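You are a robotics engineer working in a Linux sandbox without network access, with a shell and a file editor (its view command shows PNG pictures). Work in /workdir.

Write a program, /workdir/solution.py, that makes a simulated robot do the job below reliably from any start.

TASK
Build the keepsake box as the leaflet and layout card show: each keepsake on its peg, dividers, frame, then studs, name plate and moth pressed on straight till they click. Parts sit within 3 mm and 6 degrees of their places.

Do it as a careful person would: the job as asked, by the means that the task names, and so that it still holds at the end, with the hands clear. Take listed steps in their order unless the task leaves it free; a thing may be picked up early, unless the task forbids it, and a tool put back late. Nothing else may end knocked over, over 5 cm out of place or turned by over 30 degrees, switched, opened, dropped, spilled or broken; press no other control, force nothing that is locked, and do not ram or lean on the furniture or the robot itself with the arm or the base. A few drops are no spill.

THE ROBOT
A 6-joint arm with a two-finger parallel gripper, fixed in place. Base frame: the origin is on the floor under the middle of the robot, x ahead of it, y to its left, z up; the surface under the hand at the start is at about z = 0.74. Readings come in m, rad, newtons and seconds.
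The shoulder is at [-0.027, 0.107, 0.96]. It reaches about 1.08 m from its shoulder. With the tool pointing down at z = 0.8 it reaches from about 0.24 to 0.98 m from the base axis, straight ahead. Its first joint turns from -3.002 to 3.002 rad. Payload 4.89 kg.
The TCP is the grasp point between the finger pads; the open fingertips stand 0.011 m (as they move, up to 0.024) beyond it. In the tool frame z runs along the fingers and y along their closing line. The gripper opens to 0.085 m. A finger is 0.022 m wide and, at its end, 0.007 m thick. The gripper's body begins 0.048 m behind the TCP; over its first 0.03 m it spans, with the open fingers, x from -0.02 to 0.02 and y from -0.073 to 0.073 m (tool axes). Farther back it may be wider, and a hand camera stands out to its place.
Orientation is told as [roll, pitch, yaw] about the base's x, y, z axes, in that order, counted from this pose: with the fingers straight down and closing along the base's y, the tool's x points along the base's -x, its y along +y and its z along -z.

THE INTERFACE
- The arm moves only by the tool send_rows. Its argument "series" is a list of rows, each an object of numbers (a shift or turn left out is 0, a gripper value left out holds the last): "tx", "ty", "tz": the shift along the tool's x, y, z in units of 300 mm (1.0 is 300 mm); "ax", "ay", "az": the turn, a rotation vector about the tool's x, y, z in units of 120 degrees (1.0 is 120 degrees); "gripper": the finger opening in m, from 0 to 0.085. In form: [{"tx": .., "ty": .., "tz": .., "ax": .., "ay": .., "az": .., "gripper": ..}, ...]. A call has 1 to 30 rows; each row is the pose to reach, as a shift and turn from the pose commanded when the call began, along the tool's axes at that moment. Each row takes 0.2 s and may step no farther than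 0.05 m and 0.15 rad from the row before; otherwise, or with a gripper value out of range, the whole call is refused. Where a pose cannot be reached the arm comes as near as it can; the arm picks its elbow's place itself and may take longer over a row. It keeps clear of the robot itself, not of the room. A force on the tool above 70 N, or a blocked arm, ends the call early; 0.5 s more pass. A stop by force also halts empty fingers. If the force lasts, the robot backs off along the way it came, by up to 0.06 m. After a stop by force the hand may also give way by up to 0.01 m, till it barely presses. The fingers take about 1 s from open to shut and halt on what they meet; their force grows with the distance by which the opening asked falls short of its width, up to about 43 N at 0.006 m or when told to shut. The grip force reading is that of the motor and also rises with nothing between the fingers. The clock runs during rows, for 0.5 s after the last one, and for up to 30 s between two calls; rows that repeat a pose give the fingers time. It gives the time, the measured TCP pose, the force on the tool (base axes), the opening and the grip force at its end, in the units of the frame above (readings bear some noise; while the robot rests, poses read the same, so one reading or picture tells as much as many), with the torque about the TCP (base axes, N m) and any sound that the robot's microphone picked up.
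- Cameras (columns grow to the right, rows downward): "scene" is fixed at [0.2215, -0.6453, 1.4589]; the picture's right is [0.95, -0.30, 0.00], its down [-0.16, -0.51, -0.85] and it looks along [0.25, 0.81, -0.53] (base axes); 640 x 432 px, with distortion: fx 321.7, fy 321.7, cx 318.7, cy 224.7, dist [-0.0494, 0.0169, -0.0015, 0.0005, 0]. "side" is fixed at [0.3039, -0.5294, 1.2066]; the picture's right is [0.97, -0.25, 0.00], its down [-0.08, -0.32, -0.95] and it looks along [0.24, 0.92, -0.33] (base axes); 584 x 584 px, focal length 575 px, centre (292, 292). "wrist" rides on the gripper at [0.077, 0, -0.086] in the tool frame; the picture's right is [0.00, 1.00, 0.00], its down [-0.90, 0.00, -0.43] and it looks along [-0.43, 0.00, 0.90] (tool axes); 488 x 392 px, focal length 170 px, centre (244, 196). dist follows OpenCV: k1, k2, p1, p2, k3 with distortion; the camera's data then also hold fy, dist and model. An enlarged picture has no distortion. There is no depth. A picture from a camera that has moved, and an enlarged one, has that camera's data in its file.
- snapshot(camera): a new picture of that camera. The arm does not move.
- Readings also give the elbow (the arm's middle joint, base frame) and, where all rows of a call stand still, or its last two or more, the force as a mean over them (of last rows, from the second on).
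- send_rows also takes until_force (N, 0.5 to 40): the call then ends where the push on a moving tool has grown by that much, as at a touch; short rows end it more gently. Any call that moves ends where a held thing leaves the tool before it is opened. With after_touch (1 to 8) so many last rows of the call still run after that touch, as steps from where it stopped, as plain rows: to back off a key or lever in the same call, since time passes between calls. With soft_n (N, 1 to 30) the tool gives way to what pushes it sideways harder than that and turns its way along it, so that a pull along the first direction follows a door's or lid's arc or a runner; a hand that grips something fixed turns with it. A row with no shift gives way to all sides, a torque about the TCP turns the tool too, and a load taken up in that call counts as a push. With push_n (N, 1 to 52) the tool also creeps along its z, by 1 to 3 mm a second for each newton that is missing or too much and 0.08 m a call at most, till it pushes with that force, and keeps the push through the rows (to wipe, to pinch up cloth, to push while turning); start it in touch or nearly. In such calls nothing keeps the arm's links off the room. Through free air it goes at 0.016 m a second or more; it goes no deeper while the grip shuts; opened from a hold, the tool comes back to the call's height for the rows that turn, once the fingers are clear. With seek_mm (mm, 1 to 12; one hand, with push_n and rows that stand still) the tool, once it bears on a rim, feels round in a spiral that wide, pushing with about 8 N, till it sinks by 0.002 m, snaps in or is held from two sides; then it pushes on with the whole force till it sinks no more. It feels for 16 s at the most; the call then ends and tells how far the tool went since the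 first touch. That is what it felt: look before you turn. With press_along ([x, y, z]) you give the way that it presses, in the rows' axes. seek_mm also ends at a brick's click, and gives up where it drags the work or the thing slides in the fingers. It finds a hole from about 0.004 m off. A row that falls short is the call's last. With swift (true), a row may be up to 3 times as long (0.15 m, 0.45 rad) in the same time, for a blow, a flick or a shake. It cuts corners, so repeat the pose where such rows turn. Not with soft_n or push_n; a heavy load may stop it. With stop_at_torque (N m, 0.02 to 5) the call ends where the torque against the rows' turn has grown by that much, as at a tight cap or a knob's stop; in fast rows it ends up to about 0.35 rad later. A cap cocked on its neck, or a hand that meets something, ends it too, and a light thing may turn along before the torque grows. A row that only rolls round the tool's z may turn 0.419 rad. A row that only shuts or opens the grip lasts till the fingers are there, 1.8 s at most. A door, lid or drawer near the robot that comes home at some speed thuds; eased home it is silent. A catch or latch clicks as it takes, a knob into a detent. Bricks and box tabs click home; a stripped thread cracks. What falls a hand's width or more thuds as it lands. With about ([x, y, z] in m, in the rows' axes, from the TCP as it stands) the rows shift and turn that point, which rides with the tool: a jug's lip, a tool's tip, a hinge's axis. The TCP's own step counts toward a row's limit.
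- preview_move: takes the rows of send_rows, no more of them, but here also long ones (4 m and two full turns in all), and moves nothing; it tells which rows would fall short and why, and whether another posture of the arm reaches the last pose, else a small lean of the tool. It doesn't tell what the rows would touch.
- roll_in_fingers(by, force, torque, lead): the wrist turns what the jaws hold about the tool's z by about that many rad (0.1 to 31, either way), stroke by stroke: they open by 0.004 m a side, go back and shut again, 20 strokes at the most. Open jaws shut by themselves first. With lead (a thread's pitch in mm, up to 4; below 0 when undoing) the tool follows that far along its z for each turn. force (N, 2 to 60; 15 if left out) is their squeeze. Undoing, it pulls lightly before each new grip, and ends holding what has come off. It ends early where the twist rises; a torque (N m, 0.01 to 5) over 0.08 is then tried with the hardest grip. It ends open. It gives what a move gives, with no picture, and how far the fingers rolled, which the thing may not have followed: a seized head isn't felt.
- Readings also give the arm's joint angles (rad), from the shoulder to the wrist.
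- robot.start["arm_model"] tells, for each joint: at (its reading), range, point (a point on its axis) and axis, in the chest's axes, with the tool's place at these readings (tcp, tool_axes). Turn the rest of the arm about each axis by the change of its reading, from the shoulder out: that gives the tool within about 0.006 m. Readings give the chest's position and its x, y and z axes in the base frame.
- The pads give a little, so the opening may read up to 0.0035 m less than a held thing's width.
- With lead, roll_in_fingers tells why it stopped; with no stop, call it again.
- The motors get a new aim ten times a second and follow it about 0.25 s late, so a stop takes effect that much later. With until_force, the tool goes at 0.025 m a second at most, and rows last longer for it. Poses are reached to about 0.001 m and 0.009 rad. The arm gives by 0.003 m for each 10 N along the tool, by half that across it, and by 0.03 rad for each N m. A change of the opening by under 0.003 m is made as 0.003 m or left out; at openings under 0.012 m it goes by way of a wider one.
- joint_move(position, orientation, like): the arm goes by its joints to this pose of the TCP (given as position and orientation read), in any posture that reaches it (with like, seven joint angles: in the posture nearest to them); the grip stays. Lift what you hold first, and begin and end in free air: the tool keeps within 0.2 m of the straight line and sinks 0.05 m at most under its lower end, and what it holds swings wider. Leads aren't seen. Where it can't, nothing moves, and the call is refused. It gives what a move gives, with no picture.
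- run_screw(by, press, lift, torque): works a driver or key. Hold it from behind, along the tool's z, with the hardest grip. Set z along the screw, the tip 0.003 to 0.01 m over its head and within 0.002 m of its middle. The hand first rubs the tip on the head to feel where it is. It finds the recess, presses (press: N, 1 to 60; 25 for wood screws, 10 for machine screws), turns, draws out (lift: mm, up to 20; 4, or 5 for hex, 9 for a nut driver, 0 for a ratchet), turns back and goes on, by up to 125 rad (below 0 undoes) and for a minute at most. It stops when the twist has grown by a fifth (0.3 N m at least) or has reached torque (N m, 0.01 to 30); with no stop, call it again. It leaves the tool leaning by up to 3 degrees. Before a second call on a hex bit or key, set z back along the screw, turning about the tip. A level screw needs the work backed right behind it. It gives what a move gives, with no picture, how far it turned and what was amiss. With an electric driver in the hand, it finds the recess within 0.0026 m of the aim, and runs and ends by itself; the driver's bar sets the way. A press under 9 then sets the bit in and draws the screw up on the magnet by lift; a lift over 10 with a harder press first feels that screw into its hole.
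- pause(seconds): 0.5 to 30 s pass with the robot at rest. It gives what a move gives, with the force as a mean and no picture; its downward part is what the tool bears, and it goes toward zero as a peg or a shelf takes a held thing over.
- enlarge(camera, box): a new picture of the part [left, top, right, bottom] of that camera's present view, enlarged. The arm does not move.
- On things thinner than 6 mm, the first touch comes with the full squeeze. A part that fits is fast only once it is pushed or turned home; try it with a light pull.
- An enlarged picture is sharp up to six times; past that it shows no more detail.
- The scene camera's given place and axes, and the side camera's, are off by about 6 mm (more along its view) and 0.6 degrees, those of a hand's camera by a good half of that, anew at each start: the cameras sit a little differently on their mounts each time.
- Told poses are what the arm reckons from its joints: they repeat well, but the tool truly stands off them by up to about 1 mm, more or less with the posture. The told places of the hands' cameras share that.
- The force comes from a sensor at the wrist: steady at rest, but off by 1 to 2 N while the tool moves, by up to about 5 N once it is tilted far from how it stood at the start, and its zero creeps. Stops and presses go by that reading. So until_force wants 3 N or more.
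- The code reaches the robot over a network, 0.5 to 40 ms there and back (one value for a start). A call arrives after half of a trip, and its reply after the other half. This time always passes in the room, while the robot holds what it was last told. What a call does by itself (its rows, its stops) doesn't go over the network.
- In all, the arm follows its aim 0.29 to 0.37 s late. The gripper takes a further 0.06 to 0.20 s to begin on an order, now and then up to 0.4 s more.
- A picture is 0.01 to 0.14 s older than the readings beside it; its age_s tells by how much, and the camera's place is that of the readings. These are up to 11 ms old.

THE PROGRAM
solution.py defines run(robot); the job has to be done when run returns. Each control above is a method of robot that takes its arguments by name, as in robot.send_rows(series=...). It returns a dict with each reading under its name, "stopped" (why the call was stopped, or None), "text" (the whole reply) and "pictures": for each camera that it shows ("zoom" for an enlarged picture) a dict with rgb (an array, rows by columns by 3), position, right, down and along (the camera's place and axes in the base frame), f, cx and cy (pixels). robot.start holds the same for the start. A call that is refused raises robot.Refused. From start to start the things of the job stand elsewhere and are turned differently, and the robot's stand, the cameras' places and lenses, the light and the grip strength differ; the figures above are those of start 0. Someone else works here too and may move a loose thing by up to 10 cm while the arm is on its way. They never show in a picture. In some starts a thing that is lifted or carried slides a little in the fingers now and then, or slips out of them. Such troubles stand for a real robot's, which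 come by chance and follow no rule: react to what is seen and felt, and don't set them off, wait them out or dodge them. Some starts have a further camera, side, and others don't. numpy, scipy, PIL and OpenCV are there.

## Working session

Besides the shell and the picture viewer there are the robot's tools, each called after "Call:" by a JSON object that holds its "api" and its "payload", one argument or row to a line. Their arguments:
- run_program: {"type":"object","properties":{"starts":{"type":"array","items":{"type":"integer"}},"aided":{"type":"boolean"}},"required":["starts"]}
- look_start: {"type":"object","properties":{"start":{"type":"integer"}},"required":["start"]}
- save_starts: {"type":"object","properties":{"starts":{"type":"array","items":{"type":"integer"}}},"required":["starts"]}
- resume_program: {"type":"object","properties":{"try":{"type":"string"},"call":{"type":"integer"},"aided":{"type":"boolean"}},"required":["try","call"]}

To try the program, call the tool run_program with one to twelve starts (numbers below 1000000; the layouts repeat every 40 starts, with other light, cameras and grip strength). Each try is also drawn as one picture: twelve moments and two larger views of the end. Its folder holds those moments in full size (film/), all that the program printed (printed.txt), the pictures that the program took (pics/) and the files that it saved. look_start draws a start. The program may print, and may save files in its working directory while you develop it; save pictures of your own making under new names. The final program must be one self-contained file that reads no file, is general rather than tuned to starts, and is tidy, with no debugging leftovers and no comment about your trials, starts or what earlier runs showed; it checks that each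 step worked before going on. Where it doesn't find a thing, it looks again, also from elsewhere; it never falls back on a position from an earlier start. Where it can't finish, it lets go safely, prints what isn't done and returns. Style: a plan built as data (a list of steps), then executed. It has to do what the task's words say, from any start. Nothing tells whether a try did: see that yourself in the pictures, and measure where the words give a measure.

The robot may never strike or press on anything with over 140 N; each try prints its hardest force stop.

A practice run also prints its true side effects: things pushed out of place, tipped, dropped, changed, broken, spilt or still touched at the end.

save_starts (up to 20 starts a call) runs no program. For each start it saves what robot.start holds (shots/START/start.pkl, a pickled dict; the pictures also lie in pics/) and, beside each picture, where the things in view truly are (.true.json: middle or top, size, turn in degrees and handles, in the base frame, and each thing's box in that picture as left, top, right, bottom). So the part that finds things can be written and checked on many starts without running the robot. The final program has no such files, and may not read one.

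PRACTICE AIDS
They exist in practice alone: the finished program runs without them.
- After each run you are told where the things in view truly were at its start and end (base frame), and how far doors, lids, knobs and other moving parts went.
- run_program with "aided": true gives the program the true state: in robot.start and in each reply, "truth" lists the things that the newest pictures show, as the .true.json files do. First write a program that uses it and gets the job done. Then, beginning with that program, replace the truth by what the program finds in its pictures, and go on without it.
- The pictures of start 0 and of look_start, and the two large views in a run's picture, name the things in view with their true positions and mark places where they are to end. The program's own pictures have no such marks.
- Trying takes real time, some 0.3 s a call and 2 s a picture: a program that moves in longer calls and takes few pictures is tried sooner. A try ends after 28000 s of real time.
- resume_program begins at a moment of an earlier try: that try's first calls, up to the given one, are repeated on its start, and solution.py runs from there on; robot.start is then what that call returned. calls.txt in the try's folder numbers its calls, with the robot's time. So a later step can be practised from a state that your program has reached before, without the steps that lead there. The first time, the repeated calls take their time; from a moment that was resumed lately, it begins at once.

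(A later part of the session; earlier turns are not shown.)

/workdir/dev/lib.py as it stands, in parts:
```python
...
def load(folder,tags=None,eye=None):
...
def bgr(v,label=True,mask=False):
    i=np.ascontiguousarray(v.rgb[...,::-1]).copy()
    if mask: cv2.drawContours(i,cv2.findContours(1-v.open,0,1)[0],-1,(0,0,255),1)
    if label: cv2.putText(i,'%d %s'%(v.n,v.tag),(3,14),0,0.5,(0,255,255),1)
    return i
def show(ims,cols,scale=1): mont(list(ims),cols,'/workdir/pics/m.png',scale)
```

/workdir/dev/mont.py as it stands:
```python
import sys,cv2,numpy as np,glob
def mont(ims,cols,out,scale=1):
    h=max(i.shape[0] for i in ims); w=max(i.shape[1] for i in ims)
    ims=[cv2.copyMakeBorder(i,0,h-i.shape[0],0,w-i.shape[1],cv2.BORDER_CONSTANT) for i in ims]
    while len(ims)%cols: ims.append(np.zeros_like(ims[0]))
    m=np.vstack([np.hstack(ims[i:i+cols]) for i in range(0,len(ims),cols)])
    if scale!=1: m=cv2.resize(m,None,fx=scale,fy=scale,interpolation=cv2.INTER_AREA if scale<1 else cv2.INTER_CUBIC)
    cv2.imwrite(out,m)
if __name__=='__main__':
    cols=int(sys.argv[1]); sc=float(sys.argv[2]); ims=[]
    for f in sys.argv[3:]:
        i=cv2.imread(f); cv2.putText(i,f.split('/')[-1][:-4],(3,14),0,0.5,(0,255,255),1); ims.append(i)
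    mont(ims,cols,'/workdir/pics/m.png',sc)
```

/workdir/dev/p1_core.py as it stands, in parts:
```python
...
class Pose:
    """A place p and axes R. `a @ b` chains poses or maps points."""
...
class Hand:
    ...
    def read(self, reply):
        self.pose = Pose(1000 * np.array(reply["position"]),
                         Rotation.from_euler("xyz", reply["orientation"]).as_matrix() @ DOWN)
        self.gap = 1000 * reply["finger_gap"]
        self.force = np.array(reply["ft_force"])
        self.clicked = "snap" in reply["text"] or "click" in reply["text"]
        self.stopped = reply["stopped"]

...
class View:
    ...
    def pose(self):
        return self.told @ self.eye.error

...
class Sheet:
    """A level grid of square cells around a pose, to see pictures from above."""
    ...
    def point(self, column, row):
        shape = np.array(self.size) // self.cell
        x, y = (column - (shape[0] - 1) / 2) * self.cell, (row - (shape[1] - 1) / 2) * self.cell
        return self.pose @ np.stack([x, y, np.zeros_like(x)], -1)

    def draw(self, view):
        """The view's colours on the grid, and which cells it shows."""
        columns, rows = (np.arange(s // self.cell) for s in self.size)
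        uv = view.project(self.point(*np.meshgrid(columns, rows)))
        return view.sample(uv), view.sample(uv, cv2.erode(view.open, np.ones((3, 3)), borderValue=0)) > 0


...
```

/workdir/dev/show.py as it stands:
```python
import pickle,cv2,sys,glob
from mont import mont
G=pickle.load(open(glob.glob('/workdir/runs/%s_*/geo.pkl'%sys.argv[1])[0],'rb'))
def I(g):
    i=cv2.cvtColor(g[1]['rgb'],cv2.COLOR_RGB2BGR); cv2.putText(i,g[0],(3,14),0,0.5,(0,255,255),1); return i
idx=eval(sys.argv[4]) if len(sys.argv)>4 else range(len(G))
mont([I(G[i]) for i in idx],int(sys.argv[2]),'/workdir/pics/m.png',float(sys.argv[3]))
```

Call:
{"api": "run_program", "payload": {
  "starts": [0,1,5,8,10,14,15,19]
}}

```text
start 0: the program ran to its end; ended at 40 s after 37 calls; force stops 0; side effects: none; picture: runs/015_start0/film.png
truly, at the start (base frame, m): long divider middle [0.805, 0.364, 0.76], turned -45.0 degrees; short divider middle [0.781, 0.34, 0.76], turned -45.0 degrees; long divider middle [0.855, 0.414, 0.76], turned -45.0 degrees; short divider middle [0.83, 0.389, 0.76], turned -45.0 degrees; red thread reel middle [0.786, 0.106, 0.754], turned -2.0 degrees; silver thimble middle [0.763, 0.28, 0.752], turned -10.0 degrees; blue melon bead middle [0.617, 0.189, 0.75], turned 100.0 degrees; chess pawn middle [0.56, 0.285, 0.755], turned -172.0 degrees; clay flower middle [0.701, 0.268, 0.751], turned -169.0 degrees; brass bell middle [0.656, 0.348, 0.754], turned -34.0 degrees; wooden acorn middle [0.696, 0.596, 0.754], turned -41.0 degrees; china drawer pull middle [0.796, 0.171, 0.752], turned -158.0 degrees; green thread bobbin middle [0.694, 0.126, 0.75], turned -178.0 degrees; face frame middle [0.27, 0.699, 0.746], turned 54.0 degrees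; corner stud middle [0.366, 0.842, 0.745], turned 40.0 degrees; corner stud middle [0.741, 0.538, 0.745], turned 121.0 degrees
truly, at the end (base frame, m): long divider middle [0.805, 0.364, 0.76], turned -45.0 degrees; short divider middle [0.781, 0.34, 0.76], turned -45.0 degrees; long divider middle [0.855, 0.414, 0.76], turned -45.0 degrees; short divider middle [0.83, 0.389, 0.76], turned -45.0 degrees; red thread reel middle [0.786, 0.106, 0.754], turned -2.0 degrees; silver thimble middle [0.763, 0.28, 0.752], turned -10.0 degrees; blue melon bead middle [0.617, 0.189, 0.75], turned 100.0 degrees; chess pawn middle [0.56, 0.285, 0.755], turned -172.0 degrees; clay flower middle [0.701, 0.268, 0.751], turned -169.0 degrees; brass bell middle [0.656, 0.348, 0.754], turned -34.0 degrees; wooden acorn middle [0.696, 0.596, 0.754], turned -41.0 degrees; china drawer pull middle [0.796, 0.171, 0.752], turned -158.0 degrees; green thread bobbin middle [0.694, 0.126, 0.75], turned -178.0 degrees; face frame middle [0.27, 0.699, 0.746], turned 54.0 degrees; corner stud middle [0.366, 0.842, 0.745], turned 40.0 degrees; corner stud middle [0.636, 0.637, 0.745], turned -133.0 degrees
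cal [-1.57  1.51 -3.56] [-0.1  3.9  1.9] [547.51 477.75 739.27] -44.97 bias -0.11 [0.12, 0.12, 0.19, 0.13, 0.08, 0.1, 0.07]

start 1: the program ran to its end; ended at 42 s after 37 calls; force stops 0; side effects: none; picture: runs/015_start1/film.png
truly, at the start (base frame, m): long divider middle [0.876, 0.223, 0.76], turned -45.0 degrees; short divider middle [0.851, 0.198, 0.76], turned -45.0 degrees; long divider middle [0.926, 0.272, 0.76], turned -45.0 degrees; short divider middle [0.901, 0.247, 0.76], turned -45.0 degrees; red thread reel middle [0.899, -0.004, 0.754], turned -26.0 degrees; silver thimble middle [0.837, 0.078, 0.752], turned 82.0 degrees; blue melon bead middle [0.849, -0.036, 0.75], turned -42.0 degrees; chess pawn middle [0.601, 0.141, 0.755], turned -23.0 degrees; clay flower middle [0.799, -0.01, 0.751], turned -59.0 degrees; brass bell middle [0.726, 0.149, 0.754], turned 149.0 degrees; wooden acorn middle [0.681, 0.111, 0.754], turned -108.0 degrees; china drawer pull middle [0.742, 0.22, 0.752], turned 95.0 degrees; green thread bobbin middle [0.788, 0.058, 0.75], turned 155.0 degrees; face frame middle [0.347, 0.595, 0.746], turned -18.0 degrees; corner stud middle [0.594, 0.552, 0.745], turned -115.0 degrees; corner stud middle [0.526, 0.536, 0.745], turned -147.0 degrees
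truly, at the end (base frame, m): long divider middle [0.876, 0.223, 0.76], turned -45.0 degrees; short divider middle [0.851, 0.198, 0.76], turned -45.0 degrees; long divider middle [0.926, 0.272, 0.76], turned -45.0 degrees; short divider middle [0.901, 0.247, 0.76], turned -45.0 degrees; red thread reel middle [0.899, -0.004, 0.754], turned -26.0 degrees; silver thimble middle [0.837, 0.078, 0.752], turned 82.0 degrees; blue melon bead middle [0.849, -0.036, 0.75], turned -42.0 degrees; chess pawn middle [0.601, 0.141, 0.755], turned -23.0 degrees; clay flower middle [0.799, -0.01, 0.751], turned -59.0 degrees; brass bell middle [0.726, 0.149, 0.754], turned 149.0 degrees; wooden acorn middle [0.681, 0.111, 0.754], turned -108.0 degrees; china drawer pull middle [0.742, 0.22, 0.752], turned 95.0 degrees; green thread bobbin middle [0.788, 0.058, 0.75], turned 155.0 degrees; face frame middle [0.347, 0.595, 0.746], turned -18.0 degrees; corner stud middle [0.594, 0.552, 0.745], turned -115.0 degrees; corner stud middle [0.526, 0.536, 0.745], turned -147.0 degrees
cal [-0.95 -3.26 -4.43] [ 1.5  5.9 -4. ] [619.68 334.69 739.77] -45.04 bias -0.07 [0.1, 0.08, 0.07, 0.08, 0.04, 0.07, 0.08]

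start 5: the program ran to its end; ended at 43 s after 39 calls; force stops 0; side effects: none; picture: runs/015_start5/film.png
truly, at the start (base frame, m): long divider middle [0.735, 0.364, 0.76], turned -45.0 degrees; short divider middle [0.71, 0.339, 0.76], turned -45.0 degrees; long divider middle [0.784, 0.414, 0.76], turned -45.0 degrees; short divider middle [0.759, 0.389, 0.76], turned -45.0 degrees; red thread reel middle [0.862, 0.439, 0.754], turned 30.0 degrees; silver thimble middle [0.567, 0.355, 0.752], turned 30.0 degrees; blue melon bead middle [0.749, 0.172, 0.75], turned -159.0 degrees; chess pawn middle [0.57, 0.286, 0.755], turned -100.0 degrees; clay flower middle [0.612, 0.219, 0.751], turned -146.0 degrees; brass bell middle [0.459, 0.289, 0.754], turned -105.0 degrees; wooden acorn middle [0.684, 0.522, 0.754], turned -85.0 degrees; china drawer pull middle [0.676, 0.297, 0.752], turned 38.0 degrees; green thread bobbin middle [0.613, 0.382, 0.75], turned -147.0 degrees; face frame middle [0.168, 0.707, 0.746], turned 145.0 degrees; corner stud middle [0.475, 0.661, 0.745], turned -123.0 degrees; corner stud middle [0.608, 0.601, 0.745], turned 81.0 degrees
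truly, at the end (base frame, m): long divider middle [0.735, 0.364, 0.76], turned -45.0 degrees; short divider middle [0.71, 0.339, 0.76], turned -45.0 degrees; long divider middle [0.784, 0.414, 0.76], turned -45.0 degrees; short divider middle [0.759, 0.389, 0.76], turned -45.0 degrees; red thread reel middle [0.862, 0.439, 0.754], turned 30.0 degrees; silver thimble middle [0.567, 0.355, 0.752], turned 30.0 degrees; blue melon bead middle [0.749, 0.172, 0.75], turned -159.0 degrees; chess pawn middle [0.57, 0.286, 0.755], turned -100.0 degrees; clay flower middle [0.612, 0.219, 0.751], turned -146.0 degrees; brass bell middle [0.459, 0.289, 0.754], turned -105.0 degrees; wooden acorn middle [0.684, 0.522, 0.754], turned -85.0 degrees; china drawer pull middle [0.676, 0.297, 0.752], turned 38.0 degrees; green thread bobbin middle [0.613, 0.382, 0.75], turned -147.0 degrees; face frame middle [0.168, 0.707, 0.746], turned 145.0 degrees; corner stud middle [0.475, 0.661, 0.745], turned -123.0 degrees; corner stud middle [0.608, 0.601, 0.745], turned 81.0 degrees
cal [-2.55 -1.48  7.46] [ 0.6 -4.7 -1.8] [477.43 477.48 739.47] -44.97 bias -0.04 [0.08, 0.09, 0.08, 0.07, 0.08, 0.09, 0.13]

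start 8: the program ran to its end; ended at 43 s after 37 calls; force stops 0; side effects: none; picture: runs/015_start8/film.png
truly, at the start (base frame, m): long divider middle [0.4, -0.629, 0.76], turned -135.0 degrees; short divider middle [0.375, -0.604, 0.76], turned -135.0 degrees; long divider middle [0.449, -0.678, 0.76], turned -135.0 degrees; short divider middle [0.424, -0.653, 0.76], turned -135.0 degrees; red thread reel middle [0.47, -0.772, 0.754], turned 92.0 degrees; silver thimble middle [0.358, -0.432, 0.752], turned -127.0 degrees; blue melon bead middle [0.276, -0.571, 0.75], turned -44.0 degrees; chess pawn middle [0.306, -0.442, 0.755], turned -63.0 degrees; clay flower middle [0.308, -0.753, 0.751], turned -140.0 degrees; brass bell middle [0.334, -0.549, 0.754], turned -108.0 degrees; wooden acorn middle [0.292, -0.38, 0.754], turned -1.0 degrees; china drawer pull middle [0.226, -0.488, 0.752], turned -145.0 degrees; green thread bobbin middle [0.256, -0.52, 0.75], turned -42.0 degrees; face frame middle [0.683, -0.117, 0.746], turned -36.0 degrees; corner stud middle [0.551, -0.204, 0.745], turned 86.0 degrees; corner stud middle [0.583, -0.242, 0.745], turned 140.0 degrees
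truly, at the end (base frame, m): long divider middle [0.4, -0.629, 0.76], turned -135.0 degrees; short divider middle [0.375, -0.604, 0.76], turned -135.0 degrees; long divider middle [0.449, -0.678, 0.76], turned -135.0 degrees; short divider middle [0.424, -0.653, 0.76], turned -135.0 degrees; red thread reel middle [0.47, -0.772, 0.754], turned 92.0 degrees; silver thimble middle [0.358, -0.432, 0.752], turned -127.0 degrees; blue melon bead middle [0.276, -0.571, 0.75], turned -44.0 degrees; chess pawn middle [0.306, -0.442, 0.755], turned -63.0 degrees; clay flower middle [0.308, -0.753, 0.751], turned -140.0 degrees; brass bell middle [0.334, -0.549, 0.754], turned -108.0 degrees; wooden acorn middle [0.292, -0.38, 0.754], turned -1.0 degrees; china drawer pull middle [0.226, -0.488, 0.752], turned -145.0 degrees; green thread bobbin middle [0.256, -0.52, 0.75], turned -42.0 degrees; face frame middle [0.683, -0.117, 0.746], turned -36.0 degrees; corner stud middle [0.551, -0.204, 0.745], turned 86.0 degrees; corner stud middle [0.583, -0.242, 0.745], turned 140.0 degrees
cal [-1.42 -2.93  2.  ] [ 5.  -0.1  8. ] [ 512.28 -370.95  739.27] -135.05 bias -0.03 [0.11, 0.12, 0.06, 0.08, 0.07, 0.09, 0.11]

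start 10: the program ran to its end; ended at 41 s after 37 calls; force stops 0; side effects: none; picture: runs/015_start10/film.png
truly, at the start (base frame, m): long divider middle [0.876, 0.294, 0.76], turned -45.0 degrees; short divider middle [0.851, 0.269, 0.76], turned -45.0 degrees; long divider middle [0.925, 0.343, 0.76], turned -45.0 degrees; short divider middle [0.901, 0.319, 0.76], turned -45.0 degrees; red thread reel middle [0.947, 0.392, 0.754], turned -125.0 degrees; silver thimble middle [0.856, 0.207, 0.752], turned -158.0 degrees; blue melon bead middle [0.433, 0.409, 0.75], turned -119.0 degrees; chess pawn middle [0.756, 0.058, 0.755], turned 76.0 degrees; clay flower middle [0.651, 0.231, 0.751], turned 143.0 degrees; brass bell middle [0.713, 0.267, 0.754], turned 48.0 degrees; wooden acorn middle [0.862, 0.097, 0.754], turned -21.0 degrees; china drawer pull middle [0.733, 0.48, 0.752], turned 127.0 degrees; green thread bobbin middle [0.795, 0.447, 0.75], turned 160.0 degrees; face frame middle [0.381, 0.547, 0.746], turned -138.0 degrees; corner stud middle [0.36, 0.759, 0.745], turned 53.0 degrees; corner stud middle [0.628, 0.581, 0.745], turned -159.0 degrees
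truly, at the end (base frame, m): long divider middle [0.876, 0.294, 0.76], turned -45.0 degrees; short divider middle [0.851, 0.269, 0.76], turned -45.0 degrees; long divider middle [0.925, 0.343, 0.76], turned -45.0 degrees; short divider middle [0.901, 0.319, 0.76], turned -45.0 degrees; red thread reel middle [0.947, 0.392, 0.754], turned -125.0 degrees; silver thimble middle [0.856, 0.207, 0.752], turned -158.0 degrees; blue melon bead middle [0.433, 0.409, 0.75], turned -119.0 degrees; chess pawn middle [0.756, 0.058, 0.755], turned 76.0 degrees; clay flower middle [0.651, 0.231, 0.751], turned 143.0 degrees; brass bell middle [0.713, 0.267, 0.754], turned 48.0 degrees; wooden acorn middle [0.862, 0.097, 0.754], turned -21.0 degrees; china drawer pull middle [0.733, 0.48, 0.752], turned 127.0 degrees; green thread bobbin middle [0.795, 0.447, 0.75], turned 160.0 degrees; face frame middle [0.381, 0.547, 0.746], turned -138.0 degrees; corner stud middle [0.36, 0.759, 0.745], turned 53.0 degrees; corner stud middle [0.628, 0.581, 0.745], turned -159.0 degrees
cal [0.16 1.01 1.74] [ 0.1 -6.5 -0.6] [618.21 407.32 739.91] -44.97 bias -0.09 [0.17, 0.07, 0.08, 0.08, 0.08, 0.07, 0.12]

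start 14: the program ran to its end; ended at 50 s after 45 calls; force stops 0; side effects: none; picture: runs/015_start14/film.png
truly, at the start (base frame, m): long divider middle [0.841, 0.188, 0.76], turned -45.0 degrees; short divider middle [0.816, 0.163, 0.76], turned -45.0 degrees; long divider middle [0.89, 0.237, 0.76], turned -45.0 degrees; short divider middle [0.865, 0.212, 0.76], turned -45.0 degrees; red thread reel middle [0.473, 0.225, 0.754], turned -164.0 degrees; silver thimble middle [0.826, 0.088, 0.752], turned 96.0 degrees; blue melon bead middle [0.901, 0.055, 0.75], turned -40.0 degrees; chess pawn middle [0.739, -0.061, 0.755], turned 13.0 degrees; clay flower middle [0.752, 0.162, 0.751], turned 122.0 degrees; brass bell middle [0.742, 0.344, 0.754], turned -51.0 degrees; wooden acorn middle [0.574, 0.117, 0.754], turned -39.0 degrees; china drawer pull middle [0.695, -0.017, 0.752], turned -139.0 degrees; green thread bobbin middle [0.701, 0.194, 0.75], turned -74.0 degrees; face frame middle [0.344, 0.46, 0.746], turned -37.0 degrees; corner stud middle [0.461, 0.53, 0.745], turned -57.0 degrees; corner stud middle [0.544, 0.501, 0.745], turned 85.0 degrees
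truly, at the end (base frame, m): long divider middle [0.841, 0.188, 0.76], turned -45.0 degrees; short divider middle [0.816, 0.163, 0.76], turned -45.0 degrees; long divider middle [0.89, 0.237, 0.76], turned -45.0 degrees; short divider middle [0.865, 0.212, 0.76], turned -45.0 degrees; red thread reel middle [0.473, 0.225, 0.754], turned -164.0 degrees; silver thimble middle [0.826, 0.088, 0.752], turned 96.0 degrees; blue melon bead middle [0.901, 0.055, 0.75], turned -40.0 degrees; chess pawn middle [0.739, -0.061, 0.755], turned 13.0 degrees; clay flower middle [0.752, 0.162, 0.751], turned 122.0 degrees; brass bell middle [0.742, 0.344, 0.754], turned -51.0 degrees; wooden acorn middle [0.574, 0.117, 0.754], turned -39.0 degrees; china drawer pull middle [0.695, -0.017, 0.752], turned -139.0 degrees; green thread bobbin middle [0.701, 0.194, 0.75], turned -74.0 degrees; face frame middle [0.344, 0.46, 0.746], turned -37.0 degrees; corner stud middle [0.461, 0.53, 0.745], turned -57.0 degrees; corner stud middle [0.544, 0.501, 0.745], turned 85.0 degrees
cal [ 2.   -5.44  7.56] [-3.6 -0.7 -1.3] [582.71 300.51 739.81] -44.91 bias -0.06 [0.09, 0.08, 0.05, 0.12, 0.07, 0.09, 0.08]

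start 15: the program ran to its end; ended at 45 s after 39 calls; force stops 0; side effects: none; picture: runs/015_start15/film.png
truly, at the start (base frame, m): long divider middle [0.735, 0.364, 0.76], turned -45.0 degrees; short divider middle [0.71, 0.339, 0.76], turned -45.0 degrees; long divider middle [0.784, 0.414, 0.76], turned -45.0 degrees; short divider middle [0.759, 0.389, 0.76], turned -45.0 degrees; red thread reel middle [0.356, 0.411, 0.754], turned 49.0 degrees; silver thimble middle [0.628, 0.301, 0.752], turned 104.0 degrees; blue melon bead middle [0.533, 0.615, 0.75], turned 0.0 degrees; chess pawn middle [0.687, 0.28, 0.755], turned -49.0 degrees; clay flower middle [0.528, 0.235, 0.751], turned 120.0 degrees; brass bell middle [0.709, 0.196, 0.754], turned -68.0 degrees; wooden acorn middle [0.672, 0.091, 0.754], turned 74.0 degrees; china drawer pull middle [0.872, 0.463, 0.752], turned 76.0 degrees; green thread bobbin middle [0.572, 0.207, 0.75], turned 174.0 degrees; face frame middle [0.186, 0.722, 0.746], turned 55.0 degrees; corner stud middle [0.48, 0.668, 0.745], turned 50.0 degrees; corner stud middle [0.326, 0.826, 0.745], turned -149.0 degrees
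truly, at the end (base frame, m): long divider middle [0.735, 0.364, 0.76], turned -45.0 degrees; short divider middle [0.71, 0.339, 0.76], turned -45.0 degrees; long divider middle [0.784, 0.414, 0.76], turned -45.0 degrees; short divider middle [0.759, 0.389, 0.76], turned -45.0 degrees; red thread reel middle [0.356, 0.411, 0.754], turned 49.0 degrees; silver thimble middle [0.628, 0.301, 0.752], turned 104.0 degrees; blue melon bead middle [0.533, 0.615, 0.75], turned 0.0 degrees; chess pawn middle [0.687, 0.28, 0.755], turned -49.0 degrees; clay flower middle [0.528, 0.235, 0.751], turned 120.0 degrees; brass bell middle [0.709, 0.196, 0.754], turned -68.0 degrees; wooden acorn middle [0.672, 0.091, 0.754], turned 74.0 degrees; china drawer pull middle [0.872, 0.463, 0.752], turned 76.0 degrees; green thread bobbin middle [0.572, 0.207, 0.75], turned 174.0 degrees; face frame middle [0.186, 0.722, 0.746], turned 55.0 degrees; corner stud middle [0.48, 0.668, 0.745], turned 50.0 degrees; corner stud middle [0.326, 0.826, 0.745], turned -149.0 degrees
cal [ 1.18  0.41 -3.56] [-2.5 -0.3 -1.6] [466.17 486.56 738.82] -45.15 bias -0.09 [0.17, 0.07, 0.06, 0.07, 0.1, 0.09, 0.24]

start 19: the program ran to its end; ended at 39 s after 37 calls; force stops 0; side effects: none; picture: runs/015_start19/film.png
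truly, at the start (base frame, m): long divider middle [0.77, 0.4, 0.76], turned -45.0 degrees; short divider middle [0.745, 0.375, 0.76], turned -45.0 degrees; long divider middle [0.82, 0.449, 0.76], turned -45.0 degrees; short divider middle [0.795, 0.424, 0.76], turned -45.0 degrees; red thread reel middle [0.701, 0.24, 0.754], turned -114.0 degrees; silver thimble middle [0.882, 0.305, 0.752], turned -6.0 degrees; blue melon bead middle [0.934, 0.337, 0.75], turned 95.0 degrees; chess pawn middle [0.68, 0.589, 0.755], turned -124.0 degrees; clay flower middle [0.687, 0.3, 0.751], turned -109.0 degrees; brass bell middle [0.74, 0.207, 0.754], turned -108.0 degrees; wooden acorn middle [0.504, 0.334, 0.754], turned 28.0 degrees; china drawer pull middle [0.617, 0.656, 0.752], turned 151.0 degrees; green thread bobbin middle [0.611, 0.339, 0.75], turned -179.0 degrees; face frame middle [0.245, 0.713, 0.746], turned 135.0 degrees; corner stud middle [0.403, 0.916, 0.745], turned -135.0 degrees; corner stud middle [0.465, 0.36, 0.745], turned 94.0 degrees
truly, at the end (base frame, m): long divider middle [0.77, 0.4, 0.76], turned -45.0 degrees; short divider middle [0.745, 0.375, 0.76], turned -45.0 degrees; long divider middle [0.82, 0.449, 0.76], turned -45.0 degrees; short divider middle [0.795, 0.424, 0.76], turned -45.0 degrees; red thread reel middle [0.701, 0.24, 0.754], turned -114.0 degrees; silver thimble middle [0.882, 0.305, 0.752], turned -6.0 degrees; blue melon bead middle [0.934, 0.337, 0.75], turned 95.0 degrees; chess pawn middle [0.68, 0.589, 0.755], turned -124.0 degrees; clay flower middle [0.687, 0.3, 0.751], turned -109.0 degrees; brass bell middle [0.74, 0.207, 0.754], turned -108.0 degrees; wooden acorn middle [0.504, 0.334, 0.754], turned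 28.0 degrees; china drawer pull middle [0.617, 0.656, 0.752], turned 151.0 degrees; green thread bobbin middle [0.611, 0.339, 0.75], turned -179.0 degrees; face frame middle [0.245, 0.713, 0.746], turned 135.0 degrees; corner stud middle [0.403, 0.916, 0.745], turned -135.0 degrees; corner stud middle [0.465, 0.36, 0.745], turned 94.0 degrees
cal [-2.4  -0.86 -0.29] [ 1.3 -1.4 -4.1] [512.09 512.69 738.78] -45.11 bias -0.00 [0.06, 0.07, 0.06, 0.05, 0.08, 0.07, 0.17]
```

```bash
cd /workdir; python3 - <<'E'
exec(open('/workdir/dev/lib.py').read())
V=load('runs/015_start15',['survey','cal'])
show([bgr(v,mask=True) for v in V[:4]+V[7:]],4,0.9)
E
```

```text
(no output)
```

View /workdir/pics/m.png

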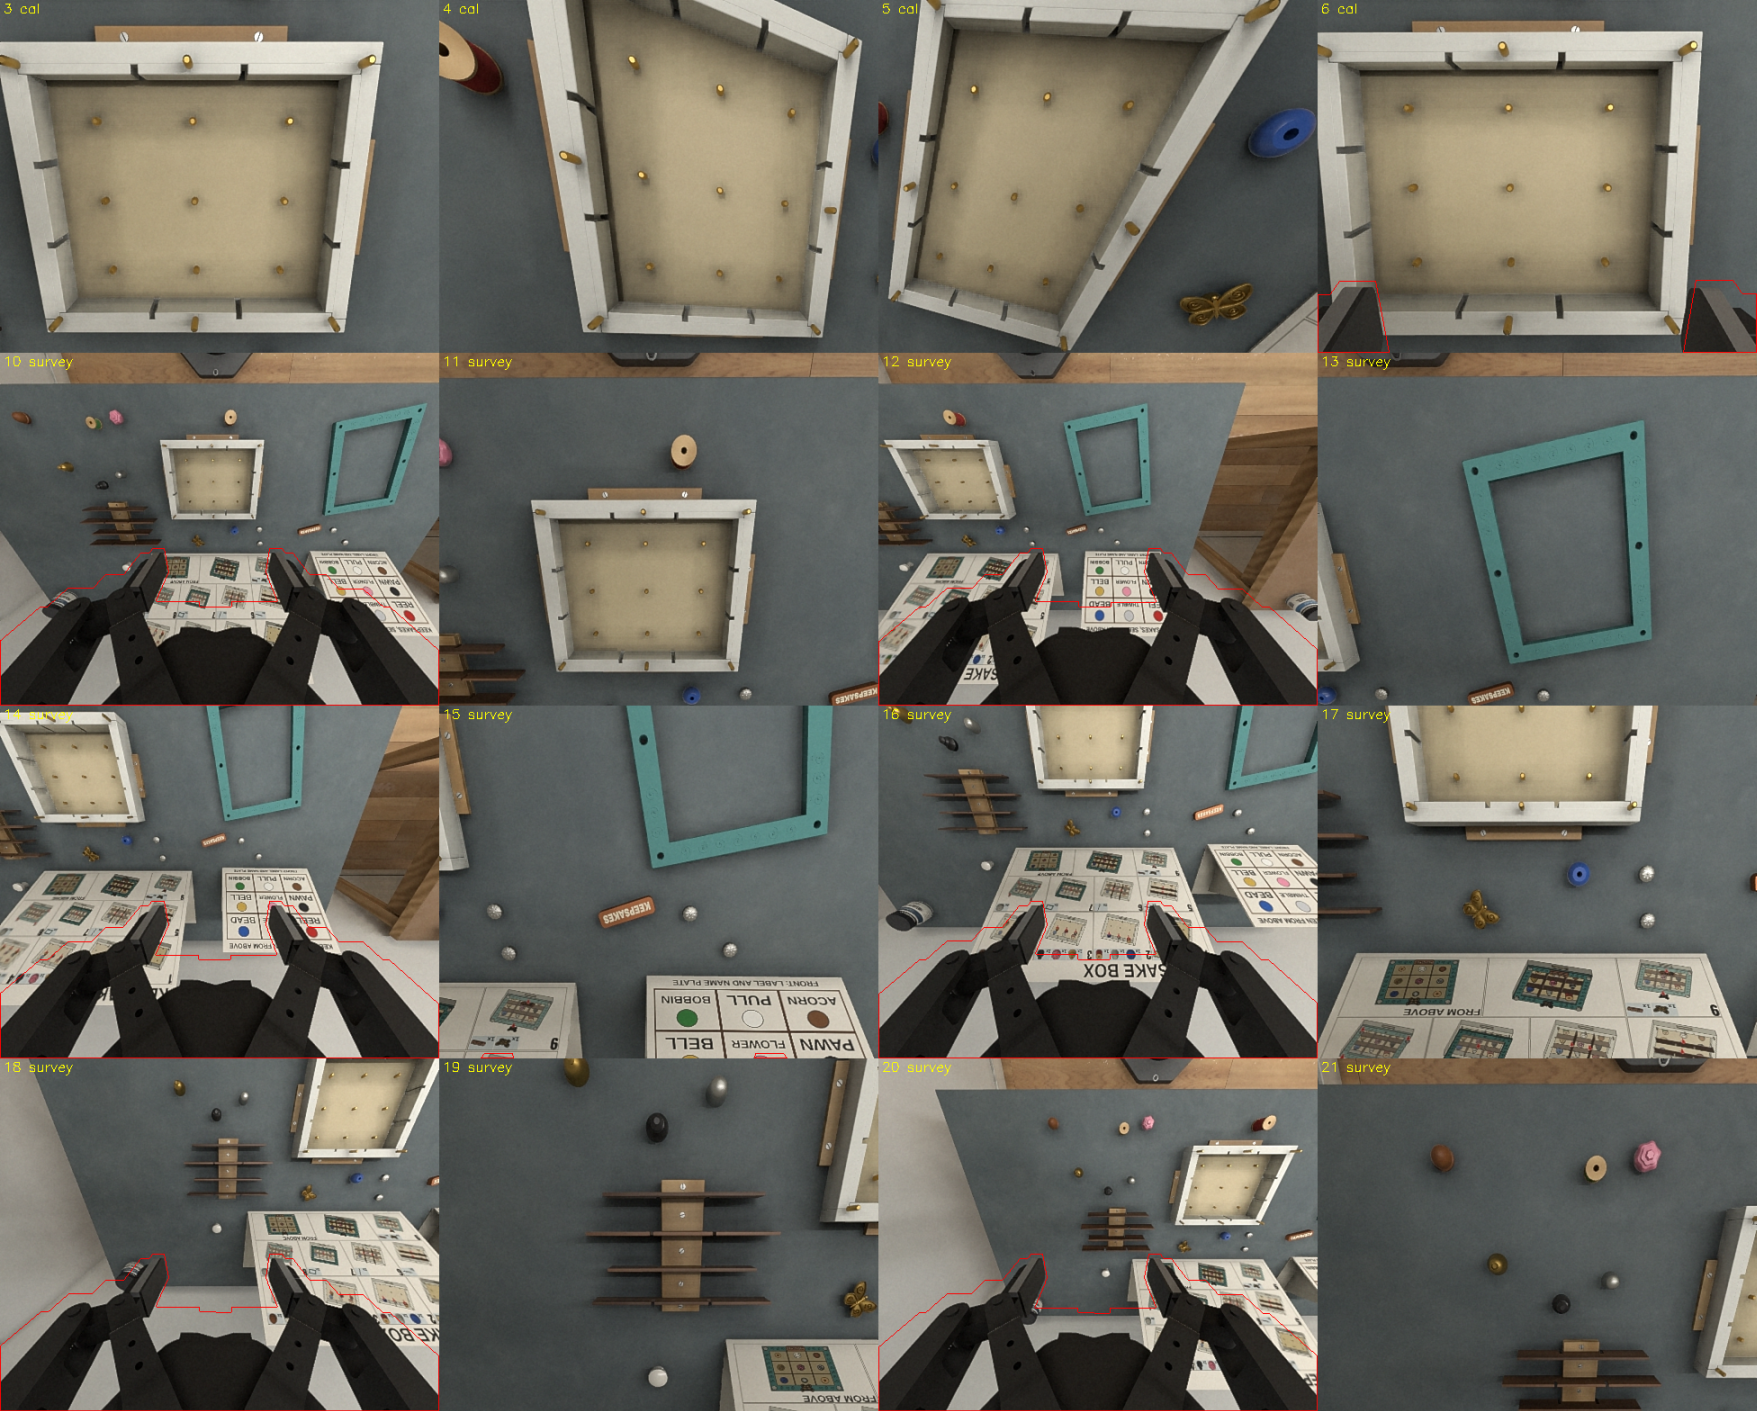

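```bash
cd /workdir; python3 - <<'E'
exec(open('/workdir/dev/lib.py').read())
ims=[]
for f in sorted(glob.glob('runs/015_*')):
    V=load(f,['survey'])[::2]; b=pickle.load(open(f+'/box.pkl','rb')); box=Pose(b['p'],b['R'])
    sh=Sheet(box@Pose((0,120,0)),(1400,800),1.6); best=None
    cols,rows=np.meshgrid(*(np.arange(s//sh.cell) for s in sh.size)); P=sh.point(cols,rows)
    for v in V:
        c,ok=sh.draw(v); d=np.linalg.norm((P-v.pose.p)[...,:2],axis=2)+1e4*~ok
        if best is None: best=d; im=c
        else: im[d<best]=c[d<best]; best=np.minimum(d,best)
    im=np.ascontiguousarray(im[::-1,:,::-1].astype(np.uint8))
    for x in range(-600,601,100): cv2.putText(im,'|%d'%x,(int(437+x/1.6),495),0,0.35,(0,255,255),1)
    for y in range(-200,501,100): cv2.putText(im,'_%d'%y,(0,int(250-(y-120)/1.6)),0,0.35,(0,255,255),1)
    cv2.putText(im,f[9:],(40,20),0,0.6,(0,0,255),2); ims.append(im)
show(ims,2,1)
E
```

```text
(no output)
```

View /workdir/pics/m.png

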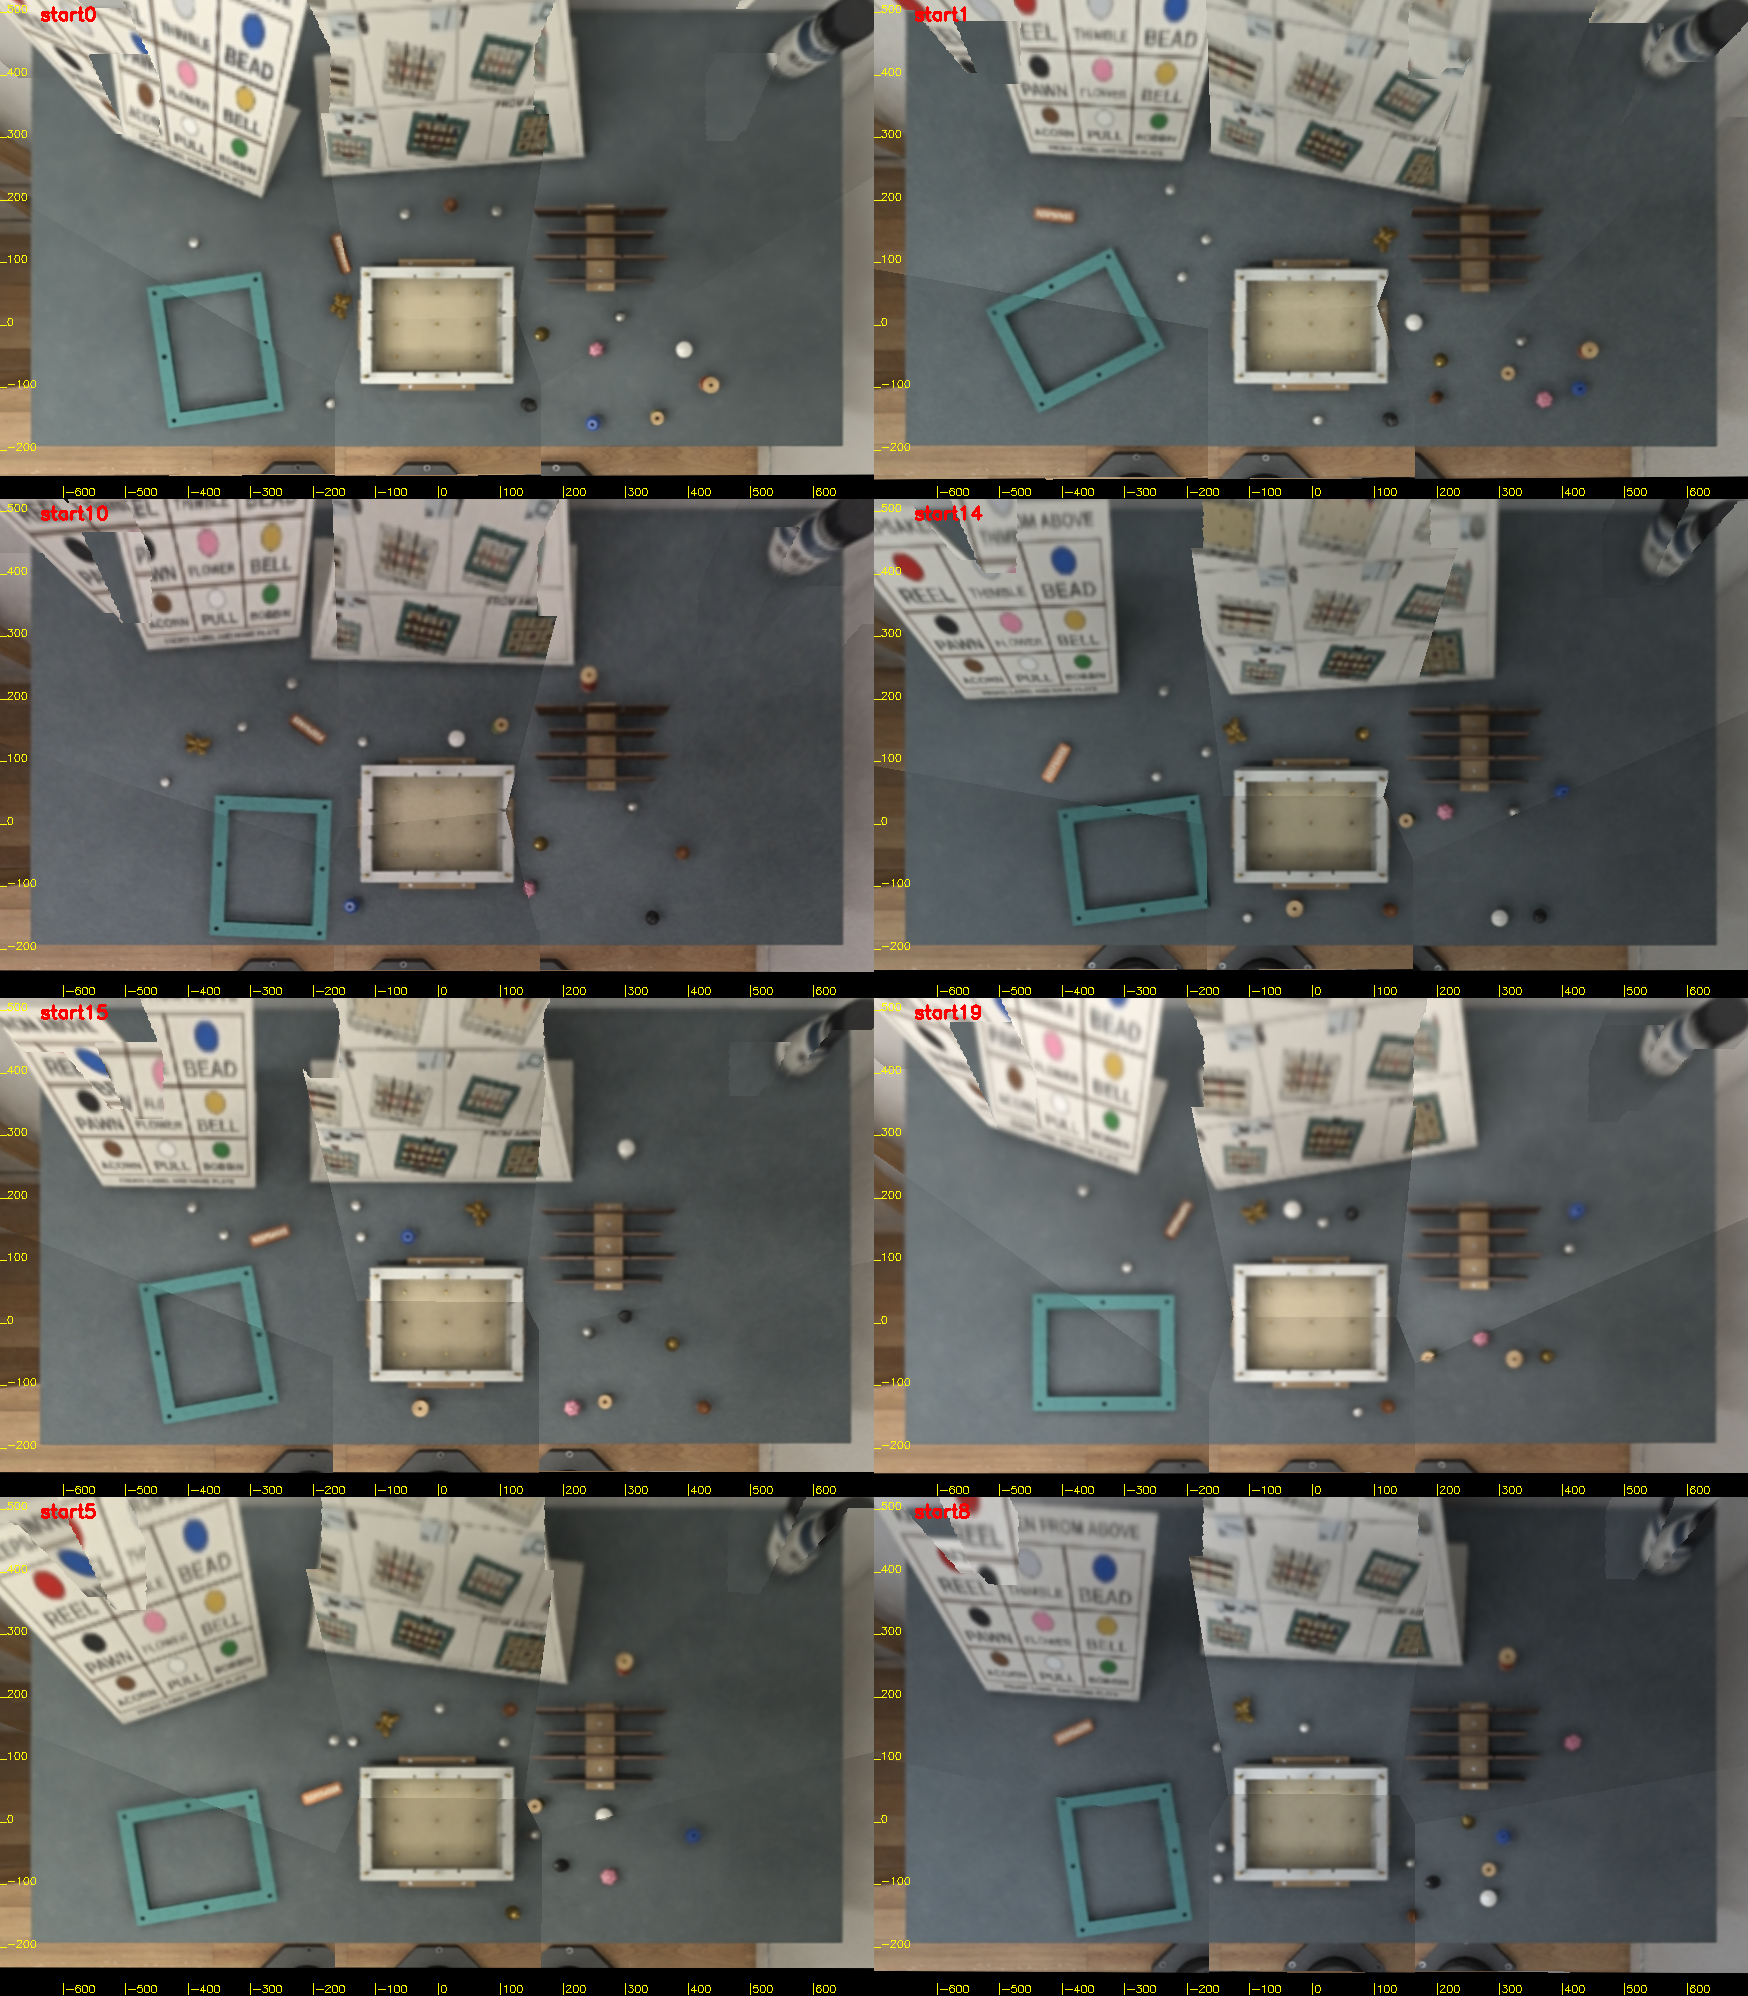

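```bash
cd /workdir/dev; python3 - <<'E'
import pickle
for r in ('004','005','008','009'):
    G=pickle.load(open(f'/workdir/runs/{r}_start0/geo.pkl','rb')); print(r,[(i,g[0]) for i,g in enumerate(G)])
E
python3 show.py 008 4 0.9 "range(0,12)"
```

```text
004 [(0, 'boxA0'), (1, 'boxA90'), (2, 'boxA180'), (3, 'boxA90'), (4, 'boxA0'), (5, 'boxA-90'), (6, 'boxA0'), (7, 'boxB0'), (8, 'boxC0'), (9, 'boxC0'), (10, 'boxC0'), (11, 'boxC0'), (12, 'boxB-90'), (13, 'boxC-90'), (14, 'boxC-90'), (15, 'boxC-90'), (16, 'boxC-90'), (17, 'red thread reel top'), (18, 'silver thimble top'), (19, 'blue melon bead top'), (20, 'chess pawn top'), (21, 'clay flower top'), (22, 'brass bell top'), (23, 'wooden acorn top'), (24, 'china drawer pull top'), (25, 'green thread bobbin top'), (26, 'face frame top'), (27, 'corner stud top'), (28, 'moth top'), (29, 'plate top'), (30, 'rack'), (31, 'rack2'), (32, 'rack3'), (33, 'long divider side'), (34, 'short divider side'), (35, 'red thread reel side'), (36, 'silver thimble side'), (37, 'blue melon bead side'), (38, 'chess pawn side'), (39, 'clay flower side'), (40, 'brass bell side'), (41, 'wooden acorn side'), (42, 'china drawer pull side'), (43, 'green thread bobbin side'), (44, 'face frame side'), (45, 'corner stud side'), (46, 'moth side'), (47, 'plate side')]
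005 [(0, 'reel table'), (1, 'reel box'), (2, 'thimble table'), (3, 'thimble box'), (4, 'bead table'), (5, 'bead box'), (6, 'pawn table'), (7, 'pawn box'), (8, 'flower table'), (9, 'flower box'), (10, 'bell table'), (11, 'bell box'), (12, 'acorn table'), (13, 'acorn box'), (14, 'pull table'), (15, 'pull box'), (16, 'bobbin table'), (17, 'bobbin box'), (18, 'end')]
008 [(0, 'rack'), (1, 'div over'), (2, 'rack'), (3, 'div over'), (4, 'rack'), (5, 'div over'), (6, 'rack'), (7, 'div over'), (8, 'end'), (9, 'frame'), (10, 'frame over'), (11, 'end')]
009 [(0, 'stud hover'), (1, 'stud at'), (2, 'stud held'), (3, 'stud'), (4, 'stud over'), (5, 'stud done'), (6, 'plate hover'), (7, 'plate at'), (8, 'plate held'), (9, 'plate'), (10, 'plate over'), (11, 'plate done'), (12, 'moth hover'), (13, 'moth at'), (14, 'moth held'), (15, 'moth'), (16, 'moth over'), (17, 'moth done'), (18, 'end')]
```

View /workdir/pics/m.png

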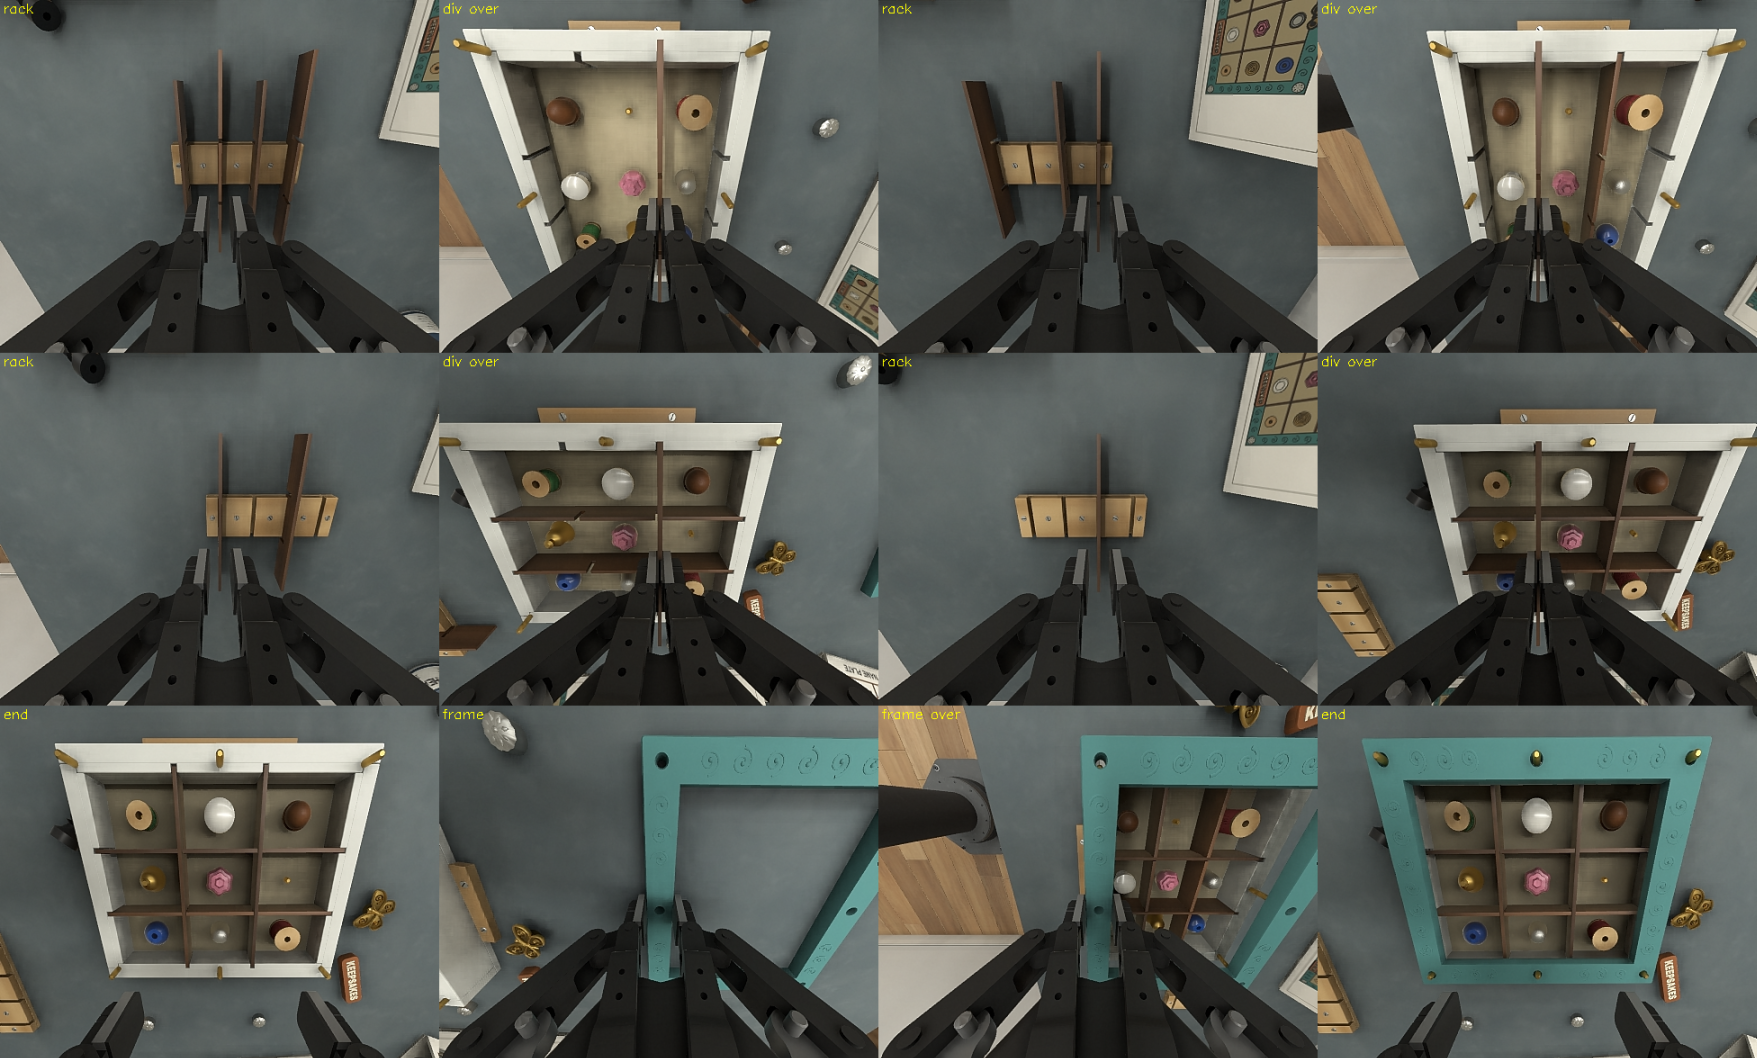

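```bash
cd /workdir/dev; python3 - <<'E'
import pickle,cv2,numpy as np
from mont import mont
from v0 import View
G=pickle.load(open('/workdir/runs/009_start0/geo.pkl','rb'))
def I(g):
    i=cv2.cvtColor(g[1]['rgb'],cv2.COLOR_RGB2BGR); cv2.putText(i,g[0],(3,14),0,0.5,(0,255,255),1); return i
ims=[I(G[i]) for i in (1,2,4,5,7,8,10,11,13,14,16,17)]
G=pickle.load(open('/workdir/runs/004_start0/geo.pkl','rb'))
ims+=[I(G[i]) for i in (28,46,29,47)]
mont(ims,4,'/workdir/pics/m.png',0.9)
E
```

```text
(no output)
```

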